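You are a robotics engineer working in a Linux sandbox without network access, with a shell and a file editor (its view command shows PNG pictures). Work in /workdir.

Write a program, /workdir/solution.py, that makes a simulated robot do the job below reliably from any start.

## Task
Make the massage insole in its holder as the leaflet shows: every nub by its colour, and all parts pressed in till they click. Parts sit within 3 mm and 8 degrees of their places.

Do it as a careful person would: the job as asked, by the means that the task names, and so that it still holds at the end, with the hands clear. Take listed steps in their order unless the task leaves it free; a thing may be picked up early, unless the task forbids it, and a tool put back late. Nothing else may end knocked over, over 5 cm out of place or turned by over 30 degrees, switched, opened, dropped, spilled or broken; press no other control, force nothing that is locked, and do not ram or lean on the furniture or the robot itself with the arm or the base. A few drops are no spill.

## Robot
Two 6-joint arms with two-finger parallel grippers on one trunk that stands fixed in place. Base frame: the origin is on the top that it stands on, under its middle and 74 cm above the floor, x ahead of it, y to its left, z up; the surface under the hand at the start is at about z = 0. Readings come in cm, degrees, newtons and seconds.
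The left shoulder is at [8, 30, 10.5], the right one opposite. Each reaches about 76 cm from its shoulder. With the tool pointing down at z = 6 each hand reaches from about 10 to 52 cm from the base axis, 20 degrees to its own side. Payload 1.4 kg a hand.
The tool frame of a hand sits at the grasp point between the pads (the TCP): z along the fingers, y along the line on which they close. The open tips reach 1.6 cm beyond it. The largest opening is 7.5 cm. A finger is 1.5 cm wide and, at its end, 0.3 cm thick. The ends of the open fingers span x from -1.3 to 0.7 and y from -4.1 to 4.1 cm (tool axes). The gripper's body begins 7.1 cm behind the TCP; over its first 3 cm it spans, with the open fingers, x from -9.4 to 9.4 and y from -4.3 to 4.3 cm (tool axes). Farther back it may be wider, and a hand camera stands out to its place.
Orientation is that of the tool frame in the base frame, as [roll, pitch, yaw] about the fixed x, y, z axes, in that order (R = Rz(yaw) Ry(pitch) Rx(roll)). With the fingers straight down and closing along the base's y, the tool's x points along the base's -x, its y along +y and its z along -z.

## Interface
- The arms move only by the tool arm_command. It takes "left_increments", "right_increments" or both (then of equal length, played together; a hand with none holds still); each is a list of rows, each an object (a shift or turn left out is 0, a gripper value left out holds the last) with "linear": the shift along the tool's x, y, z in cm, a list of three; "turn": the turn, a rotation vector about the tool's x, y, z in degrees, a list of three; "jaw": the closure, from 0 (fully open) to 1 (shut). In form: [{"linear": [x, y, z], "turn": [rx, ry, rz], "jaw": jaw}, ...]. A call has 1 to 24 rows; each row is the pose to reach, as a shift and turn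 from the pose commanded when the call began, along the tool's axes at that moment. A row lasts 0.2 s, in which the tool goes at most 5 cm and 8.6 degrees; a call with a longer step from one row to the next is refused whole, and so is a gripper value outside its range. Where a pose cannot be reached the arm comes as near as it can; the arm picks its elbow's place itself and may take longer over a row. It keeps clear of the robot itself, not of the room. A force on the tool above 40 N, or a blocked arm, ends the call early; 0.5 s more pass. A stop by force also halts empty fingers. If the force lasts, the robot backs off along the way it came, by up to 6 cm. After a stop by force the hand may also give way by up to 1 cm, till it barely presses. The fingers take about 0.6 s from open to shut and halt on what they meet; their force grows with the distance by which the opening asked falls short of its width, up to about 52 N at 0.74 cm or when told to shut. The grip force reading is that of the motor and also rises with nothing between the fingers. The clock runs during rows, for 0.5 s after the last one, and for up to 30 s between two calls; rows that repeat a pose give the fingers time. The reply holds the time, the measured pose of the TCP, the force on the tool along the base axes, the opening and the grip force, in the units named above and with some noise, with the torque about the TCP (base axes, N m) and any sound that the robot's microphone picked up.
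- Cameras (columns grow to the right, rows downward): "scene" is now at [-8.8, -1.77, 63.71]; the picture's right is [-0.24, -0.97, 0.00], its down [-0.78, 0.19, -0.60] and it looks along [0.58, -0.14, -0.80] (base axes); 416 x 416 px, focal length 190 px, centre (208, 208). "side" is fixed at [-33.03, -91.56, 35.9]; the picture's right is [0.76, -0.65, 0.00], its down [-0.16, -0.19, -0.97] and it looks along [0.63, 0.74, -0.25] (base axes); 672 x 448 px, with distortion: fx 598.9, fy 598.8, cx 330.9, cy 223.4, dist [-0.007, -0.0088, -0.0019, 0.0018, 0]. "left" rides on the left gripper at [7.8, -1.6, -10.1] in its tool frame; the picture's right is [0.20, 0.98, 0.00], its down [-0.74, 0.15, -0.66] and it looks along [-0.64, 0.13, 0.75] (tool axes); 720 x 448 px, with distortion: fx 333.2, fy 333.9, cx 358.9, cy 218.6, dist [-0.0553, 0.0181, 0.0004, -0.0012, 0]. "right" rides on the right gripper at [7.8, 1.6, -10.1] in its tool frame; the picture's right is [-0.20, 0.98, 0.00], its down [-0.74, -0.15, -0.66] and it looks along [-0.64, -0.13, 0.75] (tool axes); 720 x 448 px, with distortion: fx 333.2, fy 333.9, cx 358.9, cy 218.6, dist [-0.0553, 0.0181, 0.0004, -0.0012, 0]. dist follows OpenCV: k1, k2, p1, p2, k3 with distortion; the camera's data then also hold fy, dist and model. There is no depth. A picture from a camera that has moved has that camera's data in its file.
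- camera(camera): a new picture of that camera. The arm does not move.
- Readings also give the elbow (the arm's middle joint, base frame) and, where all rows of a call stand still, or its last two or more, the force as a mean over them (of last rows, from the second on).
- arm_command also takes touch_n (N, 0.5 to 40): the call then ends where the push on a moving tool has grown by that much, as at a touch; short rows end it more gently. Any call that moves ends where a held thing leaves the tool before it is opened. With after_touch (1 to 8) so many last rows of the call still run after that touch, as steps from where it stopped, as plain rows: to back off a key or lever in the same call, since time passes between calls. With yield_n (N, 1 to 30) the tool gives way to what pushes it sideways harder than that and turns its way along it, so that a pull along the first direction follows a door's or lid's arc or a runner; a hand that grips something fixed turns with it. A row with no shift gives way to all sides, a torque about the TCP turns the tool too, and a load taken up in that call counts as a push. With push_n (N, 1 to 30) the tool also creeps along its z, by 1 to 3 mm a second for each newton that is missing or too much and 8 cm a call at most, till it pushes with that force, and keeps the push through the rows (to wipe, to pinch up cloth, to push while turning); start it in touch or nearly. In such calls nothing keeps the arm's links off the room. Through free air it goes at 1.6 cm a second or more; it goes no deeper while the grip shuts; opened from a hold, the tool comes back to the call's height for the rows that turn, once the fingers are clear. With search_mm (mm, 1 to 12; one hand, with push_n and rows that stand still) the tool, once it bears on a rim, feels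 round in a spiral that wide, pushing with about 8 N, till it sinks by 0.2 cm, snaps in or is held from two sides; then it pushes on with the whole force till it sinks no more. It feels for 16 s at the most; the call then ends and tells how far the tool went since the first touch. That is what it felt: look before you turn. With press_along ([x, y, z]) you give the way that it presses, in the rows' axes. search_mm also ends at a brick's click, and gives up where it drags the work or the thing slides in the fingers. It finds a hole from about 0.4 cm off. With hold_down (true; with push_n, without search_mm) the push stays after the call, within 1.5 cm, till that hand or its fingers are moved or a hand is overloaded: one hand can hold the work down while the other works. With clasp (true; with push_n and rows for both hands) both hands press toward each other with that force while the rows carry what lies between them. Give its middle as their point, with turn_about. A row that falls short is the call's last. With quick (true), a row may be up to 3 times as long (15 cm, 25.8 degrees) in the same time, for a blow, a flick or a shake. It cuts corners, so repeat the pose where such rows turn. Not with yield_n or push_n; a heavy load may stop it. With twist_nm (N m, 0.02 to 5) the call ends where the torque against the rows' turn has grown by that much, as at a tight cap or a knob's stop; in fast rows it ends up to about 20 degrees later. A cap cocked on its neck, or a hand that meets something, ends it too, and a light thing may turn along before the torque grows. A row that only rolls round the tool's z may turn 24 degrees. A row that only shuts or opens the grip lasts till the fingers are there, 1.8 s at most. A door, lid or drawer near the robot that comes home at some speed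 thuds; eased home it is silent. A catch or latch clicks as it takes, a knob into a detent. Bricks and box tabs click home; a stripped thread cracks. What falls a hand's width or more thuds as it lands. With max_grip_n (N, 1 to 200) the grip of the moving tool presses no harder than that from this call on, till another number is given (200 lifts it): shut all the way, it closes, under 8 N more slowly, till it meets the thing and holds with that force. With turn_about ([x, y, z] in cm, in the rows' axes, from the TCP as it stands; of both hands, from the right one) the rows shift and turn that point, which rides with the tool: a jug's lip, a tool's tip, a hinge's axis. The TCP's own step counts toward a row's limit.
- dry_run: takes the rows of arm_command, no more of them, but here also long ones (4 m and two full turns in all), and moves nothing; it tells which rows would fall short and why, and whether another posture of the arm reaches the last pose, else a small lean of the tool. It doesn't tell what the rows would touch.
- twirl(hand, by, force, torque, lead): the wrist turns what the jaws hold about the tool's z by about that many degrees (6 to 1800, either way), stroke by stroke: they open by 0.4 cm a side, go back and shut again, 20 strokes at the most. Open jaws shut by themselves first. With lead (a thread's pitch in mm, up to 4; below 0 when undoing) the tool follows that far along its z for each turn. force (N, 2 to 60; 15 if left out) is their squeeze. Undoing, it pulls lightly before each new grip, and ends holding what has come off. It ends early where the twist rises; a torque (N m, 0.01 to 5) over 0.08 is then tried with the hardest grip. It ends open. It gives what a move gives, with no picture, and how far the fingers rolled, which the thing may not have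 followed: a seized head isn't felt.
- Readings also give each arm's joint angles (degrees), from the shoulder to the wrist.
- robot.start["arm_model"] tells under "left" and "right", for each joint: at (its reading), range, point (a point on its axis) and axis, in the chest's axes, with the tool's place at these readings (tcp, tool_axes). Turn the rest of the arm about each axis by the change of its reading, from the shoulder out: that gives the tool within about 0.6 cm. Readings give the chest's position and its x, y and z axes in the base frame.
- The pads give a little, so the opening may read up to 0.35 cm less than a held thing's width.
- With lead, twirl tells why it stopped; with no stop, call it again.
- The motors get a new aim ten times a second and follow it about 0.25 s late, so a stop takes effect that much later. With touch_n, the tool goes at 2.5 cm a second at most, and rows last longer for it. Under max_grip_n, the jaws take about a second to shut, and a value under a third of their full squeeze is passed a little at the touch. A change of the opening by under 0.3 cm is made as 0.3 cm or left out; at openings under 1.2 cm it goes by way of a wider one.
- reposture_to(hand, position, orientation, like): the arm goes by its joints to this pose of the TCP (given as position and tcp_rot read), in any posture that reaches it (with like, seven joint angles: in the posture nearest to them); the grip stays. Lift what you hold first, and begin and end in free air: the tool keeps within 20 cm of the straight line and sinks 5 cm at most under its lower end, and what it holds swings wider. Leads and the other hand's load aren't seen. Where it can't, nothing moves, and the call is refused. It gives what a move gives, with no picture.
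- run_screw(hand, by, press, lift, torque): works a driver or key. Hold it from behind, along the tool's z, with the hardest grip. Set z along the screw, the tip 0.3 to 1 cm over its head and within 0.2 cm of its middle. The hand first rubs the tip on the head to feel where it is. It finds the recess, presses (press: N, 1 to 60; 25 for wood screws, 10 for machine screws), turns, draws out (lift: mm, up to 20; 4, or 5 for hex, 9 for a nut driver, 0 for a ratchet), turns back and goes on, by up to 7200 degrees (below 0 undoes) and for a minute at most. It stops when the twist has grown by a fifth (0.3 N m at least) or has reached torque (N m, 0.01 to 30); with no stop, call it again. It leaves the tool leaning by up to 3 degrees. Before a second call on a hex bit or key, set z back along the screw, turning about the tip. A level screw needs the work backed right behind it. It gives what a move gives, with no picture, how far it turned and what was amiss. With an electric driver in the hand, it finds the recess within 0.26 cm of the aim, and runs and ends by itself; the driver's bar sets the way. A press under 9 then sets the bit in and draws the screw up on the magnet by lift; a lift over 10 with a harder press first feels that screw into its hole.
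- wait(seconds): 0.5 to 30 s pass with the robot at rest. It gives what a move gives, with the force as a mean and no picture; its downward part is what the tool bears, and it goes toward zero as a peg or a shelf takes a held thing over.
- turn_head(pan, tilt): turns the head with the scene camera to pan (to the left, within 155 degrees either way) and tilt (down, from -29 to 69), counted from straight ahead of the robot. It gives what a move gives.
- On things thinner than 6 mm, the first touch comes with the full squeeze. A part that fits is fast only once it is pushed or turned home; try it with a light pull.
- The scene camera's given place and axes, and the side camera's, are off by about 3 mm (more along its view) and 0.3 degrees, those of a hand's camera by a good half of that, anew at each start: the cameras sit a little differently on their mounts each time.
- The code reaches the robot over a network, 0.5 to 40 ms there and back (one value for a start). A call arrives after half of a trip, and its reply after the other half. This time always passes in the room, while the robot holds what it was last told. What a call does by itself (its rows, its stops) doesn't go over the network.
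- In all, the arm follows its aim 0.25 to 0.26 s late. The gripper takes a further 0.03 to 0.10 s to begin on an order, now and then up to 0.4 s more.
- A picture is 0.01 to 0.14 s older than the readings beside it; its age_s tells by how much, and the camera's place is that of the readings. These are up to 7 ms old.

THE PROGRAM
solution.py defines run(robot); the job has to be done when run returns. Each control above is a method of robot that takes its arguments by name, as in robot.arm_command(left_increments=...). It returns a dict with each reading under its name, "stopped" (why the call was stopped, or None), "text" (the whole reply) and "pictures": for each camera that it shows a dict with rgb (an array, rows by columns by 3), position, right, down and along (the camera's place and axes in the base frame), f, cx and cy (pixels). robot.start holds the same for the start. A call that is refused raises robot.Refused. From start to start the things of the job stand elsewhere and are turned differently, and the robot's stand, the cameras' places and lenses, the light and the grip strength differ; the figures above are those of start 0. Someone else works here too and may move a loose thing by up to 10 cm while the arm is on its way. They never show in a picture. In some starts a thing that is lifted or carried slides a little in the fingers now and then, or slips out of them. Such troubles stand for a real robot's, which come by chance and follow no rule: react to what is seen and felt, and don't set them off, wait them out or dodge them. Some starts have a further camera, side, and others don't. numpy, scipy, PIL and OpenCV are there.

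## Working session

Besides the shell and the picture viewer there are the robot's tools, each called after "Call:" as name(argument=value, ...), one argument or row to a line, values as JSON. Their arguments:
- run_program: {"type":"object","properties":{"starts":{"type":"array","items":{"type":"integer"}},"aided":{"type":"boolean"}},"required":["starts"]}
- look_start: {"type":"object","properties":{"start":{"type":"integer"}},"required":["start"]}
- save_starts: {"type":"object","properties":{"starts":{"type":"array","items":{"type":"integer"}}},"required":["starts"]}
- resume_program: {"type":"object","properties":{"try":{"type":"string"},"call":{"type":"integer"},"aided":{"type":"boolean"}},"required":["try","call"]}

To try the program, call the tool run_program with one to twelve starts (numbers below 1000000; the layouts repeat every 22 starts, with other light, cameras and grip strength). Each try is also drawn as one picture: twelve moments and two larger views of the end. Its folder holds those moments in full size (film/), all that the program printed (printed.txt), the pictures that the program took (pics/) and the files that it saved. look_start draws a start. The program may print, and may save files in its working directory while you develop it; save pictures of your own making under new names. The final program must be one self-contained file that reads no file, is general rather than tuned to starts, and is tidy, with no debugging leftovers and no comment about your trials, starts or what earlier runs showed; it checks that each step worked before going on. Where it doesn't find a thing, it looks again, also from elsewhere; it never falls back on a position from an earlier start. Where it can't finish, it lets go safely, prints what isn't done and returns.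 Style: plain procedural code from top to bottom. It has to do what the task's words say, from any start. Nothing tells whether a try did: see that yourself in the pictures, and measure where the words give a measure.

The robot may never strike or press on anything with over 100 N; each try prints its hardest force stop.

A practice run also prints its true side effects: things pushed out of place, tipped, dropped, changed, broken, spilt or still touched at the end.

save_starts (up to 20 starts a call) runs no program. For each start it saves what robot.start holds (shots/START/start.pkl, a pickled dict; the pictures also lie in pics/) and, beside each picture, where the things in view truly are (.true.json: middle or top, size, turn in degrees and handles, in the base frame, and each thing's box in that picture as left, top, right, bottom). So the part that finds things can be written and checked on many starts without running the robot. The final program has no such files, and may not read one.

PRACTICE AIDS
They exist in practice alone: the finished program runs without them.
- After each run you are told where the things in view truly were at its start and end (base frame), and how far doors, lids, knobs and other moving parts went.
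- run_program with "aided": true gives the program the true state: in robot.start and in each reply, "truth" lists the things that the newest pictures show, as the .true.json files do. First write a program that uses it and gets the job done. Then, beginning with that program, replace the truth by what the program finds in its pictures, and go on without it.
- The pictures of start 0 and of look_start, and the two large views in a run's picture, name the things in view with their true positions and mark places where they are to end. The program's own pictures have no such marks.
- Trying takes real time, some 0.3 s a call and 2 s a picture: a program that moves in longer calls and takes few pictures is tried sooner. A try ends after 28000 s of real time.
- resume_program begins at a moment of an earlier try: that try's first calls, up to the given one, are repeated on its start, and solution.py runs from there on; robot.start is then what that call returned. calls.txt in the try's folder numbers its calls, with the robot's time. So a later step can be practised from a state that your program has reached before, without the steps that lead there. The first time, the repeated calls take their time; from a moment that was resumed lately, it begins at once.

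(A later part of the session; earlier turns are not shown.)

Call:
run_program(
  starts=[56,57,58,59,60,61,62,63,64,65,66,67],
)

```text
start 56: the program ran to its end; ended at 411 s after 286 calls; force stops 0; side effects: none; picture: runs/031_start56/film.png
truly, at the start (base frame, cm): insole holder middle [30.8, 6.8, 1.5], turned -101.0 degrees; moulded footbed middle [32.4, 26.1, 2.1], turned -84.0 degrees; heel cushion middle [23.9, 38.1, 1.9], turned -84.0 degrees; arch support middle [35.9, 39.4, 2.1], turned -84.0 degrees; black massage nub middle [28.0, -13.2, 2.1], turned -90.0 degrees; yellow massage nub middle [40.0, -13.1, 2.1], turned -90.0 degrees; blue massage nub middle [22.0, -13.2, 2.1], turned -90.0 degrees; black massage nub middle [34.0, -19.1, 2.1], turned -90.0 degrees; yellow massage nub middle [28.0, -19.2, 2.1], turned -90.0 degrees; yellow massage nub middle [22.0, -19.2, 2.1], turned -90.0 degrees; blue massage nub middle [34.1, -25.1, 2.1], turned -90.0 degrees; blue massage nub middle [28.1, -25.2, 2.1], turned -90.0 degrees; black massage nub middle [22.1, -25.2, 2.1], turned -90.0 degrees; black massage nub middle [34.0, -13.1, 2.1], turned -90.0 degrees; footbed board middle [31.7, 31.9, 0.9], turned -84.0 degrees; nub board middle [31.0, -20.6, 0.9], turned -90.0 degrees
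truly, at the end (base frame, cm): insole holder middle [30.8, 6.8, 1.5], turned -101.0 degrees; moulded footbed middle [30.6, 6.0, 2.4], turned -101.0 degrees; heel cushion middle [21.1, 8.9, 2.9], turned -107.0 degrees; arch support middle [28.2, 6.6, 3.1], turned -101.0 degrees; black massage nub middle [38.3, 4.6, 3.1], turned -70.0 degrees; yellow massage nub middle [40.6, 2.8, 3.1], turned -70.0 degrees; blue massage nub middle [34.0, 2.1, 3.1], turned -71.0 degrees; black massage nub middle [32.3, 5.4, 3.1], turned -38.0 degrees; yellow massage nub middle [37.2, 1.7, 3.1], turned -71.0 degrees; yellow massage nub middle [35.4, 7.9, 3.1], turned -160.0 degrees; blue massage nub middle [38.6, 7.6, 3.1], turned -55.0 degrees; blue massage nub middle [35.3, 4.9, 3.1], turned -56.0 degrees; black massage nub middle [24.5, 8.0, 3.1], turned 4.0 degrees; black massage nub middle [41.4, 5.7, 3.1], turned -71.0 degrees; work t-shirt middle [30.2, 68.2, 4.8], its own corners (two of the hem, then the upper outer ends) [[31.1, 58.8, 0.8], [28.3, 69.2, 0.6], [43.1, 60.1, 1.6], [24.3, 61.3, 0.5]], the middle of its top edge [33.5, 79.2, 0.8], 12% lying open; laundry tub middle [32.5, 69.0, 4.3], turned 0.0 degrees

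start 57: the program ran to its end; ended at 504 s after 340 calls; force stops 0; side effects: none; picture: runs/031_start57/film.png
truly, at the start (base frame, cm): insole holder middle [31.7, 7.9, 1.5], turned -104.0 degrees; moulded footbed middle [31.0, 26.6, 2.1], turned -92.0 degrees; heel cushion middle [24.3, 39.6, 1.9], turned -92.0 degrees; arch support middle [36.3, 39.2, 2.1], turned -92.0 degrees; black massage nub middle [25.9, -15.9, 2.1], turned -80.0 degrees; yellow massage nub middle [37.7, -13.8, 2.1], turned -80.0 degrees; blue massage nub middle [20.0, -16.9, 2.1], turned -80.0 degrees; black massage nub middle [32.9, -20.7, 2.1], turned -80.0 degrees; yellow massage nub middle [27.0, -21.8, 2.1], turned -80.0 degrees; yellow massage nub middle [21.0, -22.8, 2.1], turned -80.0 degrees; blue massage nub middle [33.9, -26.6, 2.1], turned -80.0 degrees; blue massage nub middle [28.0, -27.7, 2.1], turned -80.0 degrees; black massage nub middle [22.1, -28.7, 2.1], turned -80.0 degrees; black massage nub middle [31.8, -14.8, 2.1], turned -80.0 degrees; footbed board middle [31.1, 32.4, 0.9], turned -92.0 degrees; nub board middle [30.2, -22.7, 0.9], turned -80.0 degrees
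truly, at the end (base frame, cm): insole holder middle [31.7, 7.9, 1.5], turned -104.0 degrees; moulded footbed middle [31.5, 7.1, 2.4], turned -104.0 degrees; heel cushion middle [22.2, 10.5, 2.9], turned -121.0 degrees; arch support middle [29.1, 7.8, 3.1], turned -104.0 degrees; black massage nub middle [39.1, 5.3, 3.1], turned -74.0 degrees; yellow massage nub middle [41.3, 3.3, 3.1], turned -58.0 degrees; blue massage nub middle [34.7, 3.1, 3.1], turned -13.0 degrees; black massage nub middle [33.2, 6.5, 3.1], turned -28.0 degrees; yellow massage nub middle [37.9, 2.5, 3.1], turned -58.0 degrees; yellow massage nub middle [36.4, 8.7, 3.1], turned -14.0 degrees; blue massage nub middle [39.5, 8.3, 3.1], turned -49.0 degrees; blue massage nub middle [36.1, 5.8, 3.1], turned -44.0 degrees; black massage nub middle [25.5, 9.4, 3.1], turned -14.0 degrees; black massage nub middle [42.2, 6.2, 3.1], turned -56.0 degrees; work t-shirt middle [30.2, 68.2, 4.8], its own corners (two of the hem, then the upper outer ends) [[31.1, 58.8, 0.8], [28.3, 69.2, 0.6], [43.1, 60.1, 1.6], [24.3, 61.3, 0.5]], the middle of its top edge [33.5, 79.2, 0.8], 12% lying open; laundry tub middle [32.5, 69.0, 4.3], turned 0.0 degrees

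start 58: the program ran to its end; ended at 431 s after 307 calls; force stops 0; side effects: none; picture: runs/031_start58/film.png
truly, at the start (base frame, cm): insole holder middle [32.4, -18.4, 1.5], turned -86.0 degrees; moulded footbed middle [31.9, 6.0, 2.1], turned -91.0 degrees; heel cushion middle [25.1, 18.9, 1.9], turned -91.0 degrees; arch support middle [37.1, 18.7, 2.1], turned -91.0 degrees; black massage nub middle [27.4, -34.9, 2.1], turned -92.0 degrees; yellow massage nub middle [39.4, -35.2, 2.1], turned -92.0 degrees; blue massage nub middle [21.4, -34.7, 2.1], turned -92.0 degrees; black massage nub middle [33.2, -41.0, 2.1], turned -92.0 degrees; yellow massage nub middle [27.2, -40.9, 2.1], turned -92.0 degrees; yellow massage nub middle [21.2, -40.7, 2.1], turned -92.0 degrees; blue massage nub middle [33.0, -47.0, 2.1], turned -92.0 degrees; blue massage nub middle [27.0, -46.9, 2.1], turned -92.0 degrees; black massage nub middle [21.0, -46.7, 2.1], turned -92.0 degrees; black massage nub middle [33.4, -35.0, 2.1], turned -92.0 degrees; work t-shirt middle [30.2, 48.2, 4.8], its own corners (two of the hem, then the upper outer ends) [[31.1, 38.8, 0.8], [28.3, 49.2, 0.6], [43.1, 40.1, 1.6], [24.3, 41.3, 0.5]], the middle of its top edge [33.5, 59.2, 0.8], 12% lying open; footbed board middle [32.0, 11.8, 0.9], turned -91.0 degrees
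truly, at the end (base frame, cm): insole holder middle [32.4, -18.4, 1.5], turned -86.0 degrees; moulded footbed middle [32.4, -19.2, 2.4], turned -86.0 degrees; heel cushion middle [22.5, -18.9, 2.9], turned -87.0 degrees; arch support middle [29.9, -19.3, 3.1], turned -88.0 degrees; black massage nub middle [40.2, -18.4, 3.1], turned -56.0 degrees; yellow massage nub middle [42.9, -19.6, 3.1], turned -70.0 degrees; blue massage nub middle [36.7, -21.9, 3.1], turned -9.0 degrees; black massage nub middle [34.2, -19.2, 3.1], turned -56.0 degrees; yellow massage nub middle [39.9, -21.5, 3.1], turned -40.0 degrees; yellow massage nub middle [36.5, -16.0, 3.1], turned -9.0 degrees; blue massage nub middle [39.6, -15.5, 3.1], turned -40.0 degrees; blue massage nub middle [37.2, -19.0, 3.1], turned -40.0 degrees; black massage nub middle [26.0, -18.9, 3.1], turned -25.0 degrees; black massage nub middle [42.8, -16.6, 3.1], turned -59.0 degrees; work t-shirt middle [30.2, 48.2, 4.8], its own corners (two of the hem, then the upper outer ends) [[31.1, 38.8, 0.8], [28.3, 49.2, 0.6], [43.1, 40.1, 1.6], [24.3, 41.3, 0.5]], the middle of its top edge [33.5, 59.2, 0.8], 12% lying open; laundry tub middle [32.5, 49.0, 4.3], turned 0.0 degrees

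start 59: the program ran to its end; ended at 445 s after 316 calls; force stops 0; side effects: none; picture: runs/031_start59/film.png
truly, at the start (base frame, cm): insole holder middle [30.7, -18.1, 1.5], turned -82.0 degrees; moulded footbed middle [31.8, 7.3, 2.1], turned -92.0 degrees; heel cushion middle [25.1, 20.3, 1.9], turned -92.0 degrees; arch support middle [37.1, 19.9, 2.1], turned -92.0 degrees; black massage nub middle [27.5, -34.8, 2.1], turned -96.0 degrees; yellow massage nub middle [39.4, -36.0, 2.1], turned -96.0 degrees; blue massage nub middle [21.5, -34.1, 2.1], turned -96.0 degrees; black massage nub middle [32.8, -41.3, 2.1], turned -96.0 degrees; yellow massage nub middle [26.9, -40.7, 2.1], turned -96.0 degrees; yellow massage nub middle [20.9, -40.1, 2.1], turned -96.0 degrees; blue massage nub middle [32.2, -47.3, 2.1], turned -96.0 degrees; blue massage nub middle [26.2, -46.7, 2.1], turned -96.0 degrees; black massage nub middle [20.3, -46.1, 2.1], turned -96.0 degrees; black massage nub middle [33.4, -35.4, 2.1], turned -96.0 degrees; footbed board middle [31.9, 13.1, 0.9], turned -92.0 degrees; work t-shirt middle [30.2, 48.2, 4.8], its own corners (two of the hem, then the upper outer ends) [[31.1, 38.8, 0.8], [28.3, 49.2, 0.6], [43.1, 40.1, 1.6], [24.3, 41.3, 0.5]], the middle of its top edge [33.5, 59.2, 0.8], 12% lying open
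truly, at the end (base frame, cm): insole holder middle [30.7, -18.1, 1.5], turned -82.0 degrees; moulded footbed middle [31.0, -18.9, 2.4], turned -83.0 degrees; heel cushion middle [21.0, -19.1, 2.9], turned -75.0 degrees; arch support middle [28.5, -19.1, 3.1], turned -83.0 degrees; black massage nub middle [38.7, -17.7, 3.1], turned -54.0 degrees; yellow massage nub middle [41.5, -18.7, 3.1], turned -67.0 degrees; blue massage nub middle [35.5, -21.4, 3.1], turned -6.0 degrees; black massage nub middle [32.8, -18.8, 3.1], turned -54.0 degrees; yellow massage nub middle [38.6, -20.8, 3.1], turned -52.0 degrees; yellow massage nub middle [34.9, -15.5, 3.1], turned 9.0 degrees; blue massage nub middle [38.0, -14.8, 3.1], turned -37.0 degrees; blue massage nub middle [35.8, -18.4, 3.1], turned -22.0 degrees; black massage nub middle [24.5, -18.9, 3.1], turned -23.0 degrees; black massage nub middle [41.3, -15.7, 3.1], turned -67.0 degrees; work t-shirt middle [30.2, 48.2, 4.8], its own corners (two of the hem, then the upper outer ends) [[31.1, 38.8, 0.8], [28.3, 49.2, 0.6], [43.1, 40.1, 1.6], [24.3, 41.3, 0.5]], the middle of its top edge [33.5, 59.2, 0.8], 12% lying open; laundry tub middle [32.5, 49.0, 4.3], turned 0.0 degrees

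start 60: the program ran to its end; ended at 433 s after 304 calls; force stops 0; side effects: none; picture: runs/031_start60/film.png
truly, at the start (base frame, cm): insole holder middle [36.2, 6.3, 1.5], turned -101.0 degrees; moulded footbed middle [36.1, 27.7, 2.1], turned -90.0 degrees; heel cushion middle [29.0, 40.5, 1.9], turned -90.0 degrees; arch support middle [41.0, 40.5, 2.1], turned -90.0 degrees; black massage nub middle [31.1, -15.9, 2.1], turned -89.0 degrees; yellow massage nub middle [43.1, -15.6, 2.1], turned -89.0 degrees; blue massage nub middle [25.1, -16.0, 2.1], turned -89.0 degrees; black massage nub middle [37.3, -21.7, 2.1], turned -89.0 degrees; yellow massage nub middle [31.3, -21.9, 2.1], turned -89.0 degrees; yellow massage nub middle [25.3, -22.0, 2.1], turned -89.0 degrees; blue massage nub middle [37.4, -27.7, 2.1], turned -89.0 degrees; blue massage nub middle [31.4, -27.9, 2.1], turned -89.0 degrees; black massage nub middle [25.4, -28.0, 2.1], turned -89.0 degrees; black massage nub middle [37.1, -15.7, 2.1], turned -89.0 degrees; footbed board middle [36.0, 33.5, 0.9], turned -90.0 degrees; nub board middle [34.3, -23.3, 0.9], turned -89.0 degrees
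truly, at the end (base frame, cm): insole holder middle [36.2, 6.3, 1.5], turned -101.0 degrees; moulded footbed middle [36.0, 5.5, 2.4], turned -102.0 degrees; heel cushion middle [26.5, 8.4, 2.9], turned -109.0 degrees; arch support middle [33.6, 6.1, 3.1], turned -101.0 degrees; black massage nub middle [43.7, 4.0, 3.1], turned -71.0 degrees; yellow massage nub middle [46.0, 2.2, 3.1], turned -71.0 degrees; blue massage nub middle [39.4, 1.6, 3.1], turned -12.0 degrees; black massage nub middle [37.7, 4.9, 3.1], turned -40.0 degrees; yellow massage nub middle [42.6, 1.1, 3.1], turned -55.0 degrees; yellow massage nub middle [40.8, 7.3, 3.1], turned -102.0 degrees; blue massage nub middle [44.0, 7.0, 3.1], turned -41.0 degrees; blue massage nub middle [40.7, 4.3, 3.1], turned -41.0 degrees; black massage nub middle [29.9, 7.5, 3.1], turned 19.0 degrees; black massage nub middle [46.8, 5.1, 3.1], turned -70.0 degrees; work t-shirt middle [35.2, 68.2, 4.8], its own corners (two of the hem, then the upper outer ends) [[36.1, 58.8, 0.8], [33.3, 69.2, 0.6], [48.1, 60.1, 1.6], [29.3, 61.3, 0.5]], the middle of its top edge [38.5, 79.2, 0.8], 12% lying open; laundry tub middle [37.5, 69.0, 4.3], turned 0.0 degrees

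start 61: the program ran to its end; ended at 488 s after 341 calls; force stops 0; side effects: none; picture: runs/031_start61/film.png
truly, at the start (base frame, cm): insole holder middle [31.8, -19.9, 1.5], turned -93.0 degrees; moulded footbed middle [31.6, 6.5, 2.1], turned -89.0 degrees; heel cushion middle [24.5, 19.2, 1.9], turned -89.0 degrees; arch support middle [36.5, 19.3, 2.1], turned -89.0 degrees; black massage nub middle [26.0, -35.5, 2.1], turned -87.0 degrees; yellow massage nub middle [38.0, -35.0, 2.1], turned -87.0 degrees; blue massage nub middle [20.0, -35.8, 2.1], turned -87.0 degrees; black massage nub middle [32.3, -41.3, 2.1], turned -87.0 degrees; yellow massage nub middle [26.3, -41.5, 2.1], turned -87.0 degrees; yellow massage nub middle [20.3, -41.8, 2.1], turned -87.0 degrees; blue massage nub middle [32.6, -47.3, 2.1], turned -87.0 degrees; blue massage nub middle [26.6, -47.5, 2.1], turned -87.0 degrees; black massage nub middle [20.6, -47.8, 2.1], turned -87.0 degrees; black massage nub middle [32.0, -35.3, 2.1], turned -87.0 degrees; footbed board middle [31.5, 12.3, 0.9], turned -89.0 degrees; work t-shirt middle [30.2, 48.2, 4.8], its own corners (two of the hem, then the upper outer ends) [[31.1, 38.8, 0.8], [28.3, 49.2, 0.6], [43.1, 40.1, 1.6], [24.3, 41.3, 0.5]], the middle of its top edge [33.5, 59.2, 0.8], 12% lying open
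truly, at the end (base frame, cm): insole holder middle [31.8, -19.9, 1.5], turned -93.0 degrees; moulded footbed middle [31.8, -20.7, 2.4], turned -93.0 degrees; heel cushion middle [22.0, -19.3, 2.9], turned -84.0 degrees; arch support middle [29.3, -20.5, 3.1], turned -94.0 degrees; black massage nub middle [39.6, -20.9, 3.1], turned -33.0 degrees; yellow massage nub middle [42.2, -22.4, 3.1], turned -62.0 degrees; blue massage nub middle [35.8, -24.0, 3.1], turned 10.0 degrees; black massage nub middle [33.6, -21.0, 3.1], turned -47.0 degrees; yellow massage nub middle [39.0, -23.9, 3.1], turned -47.0 degrees; yellow massage nub middle [36.2, -18.1, 3.1], turned 12.0 degrees; blue massage nub middle [39.5, -17.9, 3.1], turned -31.0 degrees; blue massage nub middle [36.6, -21.1, 3.1], turned -33.0 degrees; black massage nub middle [25.5, -19.7, 3.1], turned -2.0 degrees; black massage nub middle [42.5, -19.4, 3.1], turned -64.0 degrees; work t-shirt middle [30.2, 48.2, 4.8], its own corners (two of the hem, then the upper outer ends) [[31.1, 38.8, 0.8], [28.3, 49.2, 0.6], [43.1, 40.1, 1.6], [24.3, 41.3, 0.5]], the middle of its top edge [33.5, 59.2, 0.8], 12% lying open; laundry tub middle [32.5, 49.0, 4.3], turned 0.0 degrees

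start 62: the program ran to its end; ended at 498 s after 334 calls; force stops 0; side effects: none; picture: runs/031_start62/film.png
truly, at the start (base frame, cm): insole holder middle [31.3, 8.1, 1.5], turned -96.0 degrees; moulded footbed middle [31.7, 25.9, 2.1], turned -93.0 degrees; heel cushion middle [25.3, 39.0, 1.9], turned -93.0 degrees; arch support middle [37.3, 38.4, 2.1], turned -93.0 degrees; black massage nub middle [25.8, -12.7, 2.1], turned -91.0 degrees; yellow massage nub middle [37.8, -12.9, 2.1], turned -91.0 degrees; blue massage nub middle [19.8, -12.5, 2.1], turned -91.0 degrees; black massage nub middle [31.7, -18.8, 2.1], turned -91.0 degrees; yellow massage nub middle [25.7, -18.7, 2.1], turned -91.0 degrees; yellow massage nub middle [19.7, -18.5, 2.1], turned -91.0 degrees; blue massage nub middle [31.6, -24.8, 2.1], turned -91.0 degrees; blue massage nub middle [25.6, -24.7, 2.1], turned -91.0 degrees; black massage nub middle [19.6, -24.5, 2.1], turned -91.0 degrees; black massage nub middle [31.8, -12.8, 2.1], turned -91.0 degrees; footbed board middle [31.9, 31.7, 0.9], turned -93.0 degrees; nub board middle [28.7, -20.2, 0.9], turned -91.0 degrees
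truly, at the end (base frame, cm): insole holder middle [31.3, 8.1, 1.5], turned -96.0 degrees; moulded footbed middle [31.1, 7.3, 2.4], turned -97.0 degrees; heel cushion middle [21.5, 9.4, 2.9], turned -101.0 degrees; arch support middle [28.7, 7.7, 3.1], turned -97.0 degrees; black massage nub middle [33.0, 6.9, 3.1], turned -157.0 degrees; yellow massage nub middle [41.4, 4.8, 3.1], turned 174.0 degrees; blue massage nub middle [34.9, 3.7, 3.1], turned -97.0 degrees; black massage nub middle [24.9, 8.8, 3.1], turned -51.0 degrees; yellow massage nub middle [38.1, 3.5, 3.1], turned -66.0 degrees; yellow massage nub middle [35.8, 9.5, 3.1], turned -142.0 degrees; blue massage nub middle [39.0, 9.5, 3.1], turned -51.0 degrees; blue massage nub middle [35.9, 6.5, 3.1], turned -141.0 degrees; black massage nub middle [39.0, 6.5, 3.1], turned -126.0 degrees; black massage nub middle [41.9, 7.8, 3.1], turned -67.0 degrees; work t-shirt middle [30.2, 68.2, 4.8], its own corners (two of the hem, then the upper outer ends) [[31.1, 58.8, 0.8], [28.3, 69.2, 0.6], [43.1, 60.1, 1.6], [24.3, 61.3, 0.5]], the middle of its top edge [33.5, 79.2, 0.8], 12% lying open; laundry tub middle [32.5, 69.0, 4.3], turned 0.0 degrees

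start 63: the program ran to its end; ended at 464 s after 327 calls; force stops 0; side effects: none; picture: runs/031_start63/film.png
truly, at the start (base frame, cm): insole holder middle [31.2, -20.5, 1.5], turned -88.0 degrees; moulded footbed middle [31.5, 6.3, 2.1], turned -86.0 degrees; heel cushion middle [23.7, 18.7, 1.9], turned -86.0 degrees; arch support middle [35.7, 19.4, 2.1], turned -86.0 degrees; black massage nub middle [26.4, -35.5, 2.1], turned -85.0 degrees; yellow massage nub middle [38.4, -34.6, 2.1], turned -85.0 degrees; blue massage nub middle [20.4, -36.0, 2.1], turned -85.0 degrees; black massage nub middle [32.9, -41.1, 2.1], turned -85.0 degrees; yellow massage nub middle [26.9, -41.5, 2.1], turned -85.0 degrees; yellow massage nub middle [20.9, -42.0, 2.1], turned -85.0 degrees; blue massage nub middle [33.3, -47.0, 2.1], turned -85.0 degrees; blue massage nub middle [27.4, -47.5, 2.1], turned -85.0 degrees; black massage nub middle [21.4, -48.0, 2.1], turned -85.0 degrees; black massage nub middle [32.4, -35.1, 2.1], turned -85.0 degrees; work t-shirt middle [30.2, 48.2, 4.8], its own corners (two of the hem, then the upper outer ends) [[31.1, 38.8, 0.8], [28.3, 49.2, 0.6], [43.1, 40.1, 1.6], [24.3, 41.3, 0.5]], the middle of its top edge [33.5, 59.2, 0.8], 12% lying open; footbed board middle [31.1, 12.1, 0.9], turned -86.0 degrees
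truly, at the end (base frame, cm): insole holder middle [31.2, -20.5, 1.5], turned -88.0 degrees; moulded footbed middle [31.3, -21.3, 2.4], turned -88.0 degrees; heel cushion middle [21.4, -20.6, 2.9], turned -95.0 degrees; arch support middle [28.8, -21.3, 3.1], turned -90.0 degrees; black massage nub middle [39.1, -20.9, 3.1], turned -43.0 degrees; yellow massage nub middle [41.7, -22.1, 3.1], turned -58.0 degrees; blue massage nub middle [35.5, -24.2, 3.1], turned 2.0 degrees; black massage nub middle [33.1, -21.4, 3.1], turned -43.0 degrees; yellow massage nub middle [38.7, -23.9, 3.1], turned -58.0 degrees; yellow massage nub middle [35.5, -18.3, 3.1], turned 3.0 degrees; blue massage nub middle [38.7, -17.9, 3.1], turned -28.0 degrees; blue massage nub middle [36.1, -21.3, 3.1], turned -27.0 degrees; black massage nub middle [24.9, -20.8, 3.1], turned -12.0 degrees; black massage nub middle [41.8, -19.1, 3.1], turned -58.0 degrees; work t-shirt middle [30.2, 48.2, 4.8], its own corners (two of the hem, then the upper outer ends) [[31.1, 38.8, 0.8], [28.3, 49.2, 0.6], [43.1, 40.1, 1.6], [24.3, 41.3, 0.5]], the middle of its top edge [33.5, 59.2, 0.8], 12% lying open; laundry tub middle [32.5, 49.0, 4.3], turned 0.0 degrees

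start 64: the program ran to its end; ended at 461 s after 322 calls; force stops 0; side effects: none; picture: runs/031_start64/film.png
truly, at the start (base frame, cm): insole holder middle [30.5, -19.2, 1.5], turned -94.0 degrees; moulded footbed middle [31.2, 6.9, 2.1], turned -93.0 degrees; heel cushion middle [24.9, 20.1, 1.9], turned -93.0 degrees; arch support middle [36.8, 19.4, 2.1], turned -93.0 degrees; black massage nub middle [28.0, -34.0, 2.1], turned -90.0 degrees; yellow massage nub middle [40.0, -34.0, 2.1], turned -90.0 degrees; blue massage nub middle [22.0, -34.0, 2.1], turned -90.0 degrees; black massage nub middle [34.0, -40.0, 2.1], turned -90.0 degrees; yellow massage nub middle [28.0, -40.0, 2.1], turned -90.0 degrees; yellow massage nub middle [22.0, -40.0, 2.1], turned -90.0 degrees; blue massage nub middle [34.0, -46.0, 2.1], turned -90.0 degrees; blue massage nub middle [28.0, -46.0, 2.1], turned -90.0 degrees; black massage nub middle [22.0, -46.0, 2.1], turned -90.0 degrees; black massage nub middle [34.0, -34.0, 2.1], turned -90.0 degrees; footbed board middle [31.5, 12.7, 0.9], turned -93.0 degrees; work t-shirt middle [30.2, 48.2, 4.8], its own corners (two of the hem, then the upper outer ends) [[31.1, 38.8, 0.8], [28.3, 49.2, 0.6], [43.1, 40.1, 1.6], [24.3, 41.3, 0.5]], the middle of its top edge [33.5, 59.2, 0.8], 12% lying open
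truly, at the end (base frame, cm): insole holder middle [30.5, -19.2, 1.5], turned -94.0 degrees; moulded footbed middle [30.4, -19.9, 2.4], turned -93.0 degrees; heel cushion middle [20.6, -18.3, 2.9], turned -96.0 degrees; arch support middle [28.0, -19.6, 3.1], turned -92.0 degrees; black massage nub middle [38.3, -20.2, 3.1], turned -50.0 degrees; yellow massage nub middle [40.8, -21.7, 3.1], turned -79.0 degrees; blue massage nub middle [34.4, -23.2, 3.1], turned -3.0 degrees; black massage nub middle [32.3, -20.2, 3.1], turned -49.0 degrees; yellow massage nub middle [37.6, -23.2, 3.1], turned -47.0 degrees; yellow massage nub middle [34.9, -17.3, 3.1], turned 13.0 degrees; blue massage nub middle [38.1, -17.2, 3.1], turned -33.0 degrees; blue massage nub middle [35.3, -20.3, 3.1], turned -34.0 degrees; black massage nub middle [24.1, -18.8, 3.1], turned -33.0 degrees; black massage nub middle [41.2, -18.7, 3.1], turned -63.0 degrees; work t-shirt middle [30.2, 48.2, 4.8], its own corners (two of the hem, then the upper outer ends) [[31.1, 38.8, 0.8], [28.3, 49.2, 0.6], [43.1, 40.1, 1.6], [24.3, 41.3, 0.5]], the middle of its top edge [33.5, 59.2, 0.8], 12% lying open; laundry tub middle [32.5, 49.0, 4.3], turned 0.0 degrees

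start 65: the program ran to its end; ended at 854 s after 591 calls; force stops 0; side effects: none; picture: runs/031_start65/film.png
truly, at the start (base frame, cm): insole holder middle [30.6, -18.0, 1.5], turned -84.0 degrees; moulded footbed middle [31.1, 7.7, 2.1], turned -90.0 degrees; heel cushion middle [24.0, 20.5, 1.9], turned -90.0 degrees; arch support middle [36.0, 20.5, 2.1], turned -90.0 degrees; black massage nub middle [25.6, -34.7, 2.1], turned -84.0 degrees; yellow massage nub middle [37.5, -33.3, 2.1], turned -84.0 degrees; blue massage nub middle [19.6, -35.3, 2.1], turned -84.0 degrees; black massage nub middle [32.2, -40.0, 2.1], turned -84.0 degrees; yellow massage nub middle [26.3, -40.6, 2.1], turned -84.0 degrees; yellow massage nub middle [20.3, -41.3, 2.1], turned -84.0 degrees; blue massage nub middle [32.9, -45.9, 2.1], turned -84.0 degrees; blue massage nub middle [26.9, -46.6, 2.1], turned -84.0 degrees; black massage nub middle [21.0, -47.2, 2.1], turned -84.0 degrees; black massage nub middle [31.6, -34.0, 2.1], turned -84.0 degrees; footbed board middle [31.0, 13.5, 0.9], turned -90.0 degrees; work t-shirt middle [30.2, 48.2, 4.8], its own corners (two of the hem, then the upper outer ends) [[31.1, 38.8, 0.8], [28.3, 49.2, 0.6], [43.1, 40.1, 1.6], [24.3, 41.3, 0.5]], the middle of its top edge [33.5, 59.2, 0.8], 12% lying open
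truly, at the end (base frame, cm): insole holder middle [30.6, -18.0, 1.5], turned -84.0 degrees; moulded footbed middle [30.7, -18.8, 2.4], turned -84.0 degrees; heel cushion middle [20.8, -18.9, 2.9], turned -95.0 degrees; arch support middle [28.2, -18.9, 3.1], turned -83.0 degrees; black massage nub middle [38.4, -17.8, 3.1], turned -42.0 degrees; yellow massage nub middle [41.2, -18.9, 3.1], turned -76.0 degrees; blue massage nub middle [35.1, -21.4, 3.1], turned 21.0 degrees; black massage nub middle [32.5, -18.8, 3.1], turned -23.0 degrees; yellow massage nub middle [38.3, -20.9, 3.1], turned -59.0 degrees; yellow massage nub middle [34.7, -15.5, 3.1], turned 20.0 degrees; blue massage nub middle [37.8, -14.9, 3.1], turned -57.0 degrees; blue massage nub middle [35.5, -18.4, 3.1], turned -46.0 degrees; black massage nub middle [24.3, -18.7, 3.1], turned 7.0 degrees; black massage nub middle [41.0, -15.9, 3.1], turned -72.0 degrees; work t-shirt middle [30.2, 48.2, 4.8], its own corners (two of the hem, then the upper outer ends) [[31.1, 38.8, 0.8], [28.3, 49.2, 0.6], [43.1, 40.1, 1.6], [24.3, 41.3, 0.5]], the middle of its top edge [33.5, 59.2, 0.8], 12% lying open; laundry tub middle [32.5, 49.0, 4.3], turned 0.0 degrees

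start 66: the program ran to its end; ended at 462 s after 327 calls; force stops 0; side effects: none; picture: runs/031_start66/film.png
truly, at the start (base frame, cm): insole holder middle [31.5, -19.1, 1.5], turned -87.0 degrees; moulded footbed middle [30.6, 7.5, 2.1], turned -93.0 degrees; heel cushion middle [24.3, 20.7, 1.9], turned -93.0 degrees; arch support middle [36.3, 20.0, 2.1], turned -93.0 degrees; black massage nub middle [26.2, -33.5, 2.1], turned -89.0 degrees; yellow massage nub middle [38.2, -33.4, 2.1], turned -89.0 degrees; blue massage nub middle [20.2, -33.6, 2.1], turned -89.0 degrees; black massage nub middle [32.3, -39.4, 2.1], turned -89.0 degrees; yellow massage nub middle [26.3, -39.5, 2.1], turned -89.0 degrees; yellow massage nub middle [20.3, -39.6, 2.1], turned -89.0 degrees; blue massage nub middle [32.3, -45.4, 2.1], turned -89.0 degrees; blue massage nub middle [26.3, -45.5, 2.1], turned -89.0 degrees; black massage nub middle [20.3, -45.6, 2.1], turned -89.0 degrees; black massage nub middle [32.2, -33.4, 2.1], turned -89.0 degrees; footbed board middle [30.9, 13.3, 0.9], turned -93.0 degrees; work t-shirt middle [30.2, 48.2, 4.8], its own corners (two of the hem, then the upper outer ends) [[31.1, 38.8, 0.8], [28.3, 49.2, 0.6], [43.1, 40.1, 1.6], [24.3, 41.3, 0.5]], the middle of its top edge [33.5, 59.2, 0.8], 12% lying open
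truly, at the end (base frame, cm): insole holder middle [31.5, -19.1, 1.5], turned -87.0 degrees; moulded footbed middle [31.5, -19.9, 2.4], turned -87.0 degrees; heel cushion middle [21.6, -19.4, 2.9], turned -85.0 degrees; arch support middle [29.0, -19.9, 3.1], turned -89.0 degrees; black massage nub middle [39.3, -19.4, 3.1], turned -42.0 degrees; yellow massage nub middle [42.0, -20.6, 3.1], turned -72.0 degrees; blue massage nub middle [35.8, -22.8, 3.1], turned 19.0 degrees; black massage nub middle [33.4, -20.0, 3.1], turned -43.0 degrees; yellow massage nub middle [39.0, -22.4, 3.1], turned -42.0 degrees; yellow massage nub middle [35.7, -16.9, 3.1], turned 33.0 degrees; blue massage nub middle [38.9, -16.4, 3.1], turned -27.0 degrees; blue massage nub middle [36.3, -19.8, 3.1], turned -42.0 degrees; black massage nub middle [25.1, -19.5, 3.1], turned -11.0 degrees; black massage nub middle [42.0, -17.6, 3.1], turned -72.0 degrees; work t-shirt middle [30.2, 48.2, 4.8], its own corners (two of the hem, then the upper outer ends) [[31.1, 38.8, 0.8], [28.3, 49.2, 0.6], [43.1, 40.1, 1.6], [24.3, 41.3, 0.5]], the middle of its top edge [33.5, 59.2, 0.8], 12% lying open; laundry tub middle [32.5, 49.0, 4.3], turned 0.0 degrees

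start 67: the program ran to its end; ended at 477 s after 326 calls; force stops 0; side effects: none; picture: runs/031_start67/film.png
truly, at the start (base frame, cm): insole holder middle [32.0, 7.7, 1.5], turned -94.0 degrees; moulded footbed middle [31.8, 26.6, 2.1], turned -88.0 degrees; heel cushion middle [24.2, 39.2, 1.9], turned -88.0 degrees; arch support middle [36.2, 39.6, 2.1], turned -88.0 degrees; black massage nub middle [27.9, -15.5, 2.1], turned -92.0 degrees; yellow massage nub middle [39.9, -16.0, 2.1], turned -92.0 degrees; blue massage nub middle [21.9, -15.3, 2.1], turned -92.0 degrees; black massage nub middle [33.7, -21.7, 2.1], turned -92.0 degrees; yellow massage nub middle [27.7, -21.5, 2.1], turned -92.0 degrees; yellow massage nub middle [21.7, -21.3, 2.1], turned -92.0 degrees; blue massage nub middle [33.5, -27.7, 2.1], turned -92.0 degrees; blue massage nub middle [27.5, -27.5, 2.1], turned -92.0 degrees; black massage nub middle [21.5, -27.3, 2.1], turned -92.0 degrees; black massage nub middle [33.9, -15.7, 2.1], turned -92.0 degrees; footbed board middle [31.5, 32.4, 0.9], turned -88.0 degrees; nub board middle [30.6, -23.1, 0.9], turned -92.0 degrees
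truly, at the end (base frame, cm): insole holder middle [32.0, 7.7, 1.5], turned -94.0 degrees; moulded footbed middle [31.9, 6.9, 2.4], turned -94.0 degrees; heel cushion middle [22.2, 8.6, 2.9], turned -100.0 degrees; arch support middle [29.5, 7.2, 3.1], turned -94.0 degrees; black massage nub middle [33.7, 6.5, 3.1], turned -48.0 degrees; yellow massage nub middle [42.2, 4.8, 3.1], turned -78.0 degrees; blue massage nub middle [35.8, 3.5, 3.1], turned -64.0 degrees; black massage nub middle [25.6, 8.1, 3.1], turned -33.0 degrees; yellow massage nub middle [39.0, 3.4, 3.1], turned -79.0 degrees; yellow massage nub middle [36.5, 9.3, 3.1], turned -20.0 degrees; blue massage nub middle [39.7, 9.4, 3.1], turned -34.0 degrees; blue massage nub middle [36.7, 6.3, 3.1], turned -154.0 degrees; black massage nub middle [42.7, 7.8, 3.1], turned -3.0 degrees; black massage nub middle [39.8, 6.4, 3.1], turned -64.0 degrees; work t-shirt middle [30.2, 68.2, 4.8], its own corners (two of the hem, then the upper outer ends) [[31.1, 58.8, 0.8], [28.3, 69.2, 0.6], [43.1, 60.1, 1.6], [24.3, 61.3, 0.5]], the middle of its top edge [33.5, 79.2, 0.8], 12% lying open; laundry tub middle [32.5, 69.0, 4.3], turned 0.0 degrees
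```

```bash
cd /workdir; for d in runs/031_*; do echo $d: $(cat $d/printed.txt | head -5); done; ls runs/031_start65; head -5 runs/031_start65/calls.txt; grep -n -i "heard\|left the\|slid\|stopp" runs/031_start65/calls.txt | head -40; wc -l runs/031_start65/calls.txt
```

```text
runs/031_start56:
runs/031_start57:
runs/031_start58:
runs/031_start59:
runs/031_start60:
runs/031_start61:
runs/031_start62:
runs/031_start63:
runs/031_start64:
runs/031_start65:
runs/031_start66:
runs/031_start67:
calls.txt
film
film.png
pics
printed.txt
solution.py
1 0.8 s reposture_to
2 0.8 s camera
3 2.0 s arm_command
4 4.8 s arm_command
5 5.5 s reposture_to
591 runs/031_start65/calls.txt
```

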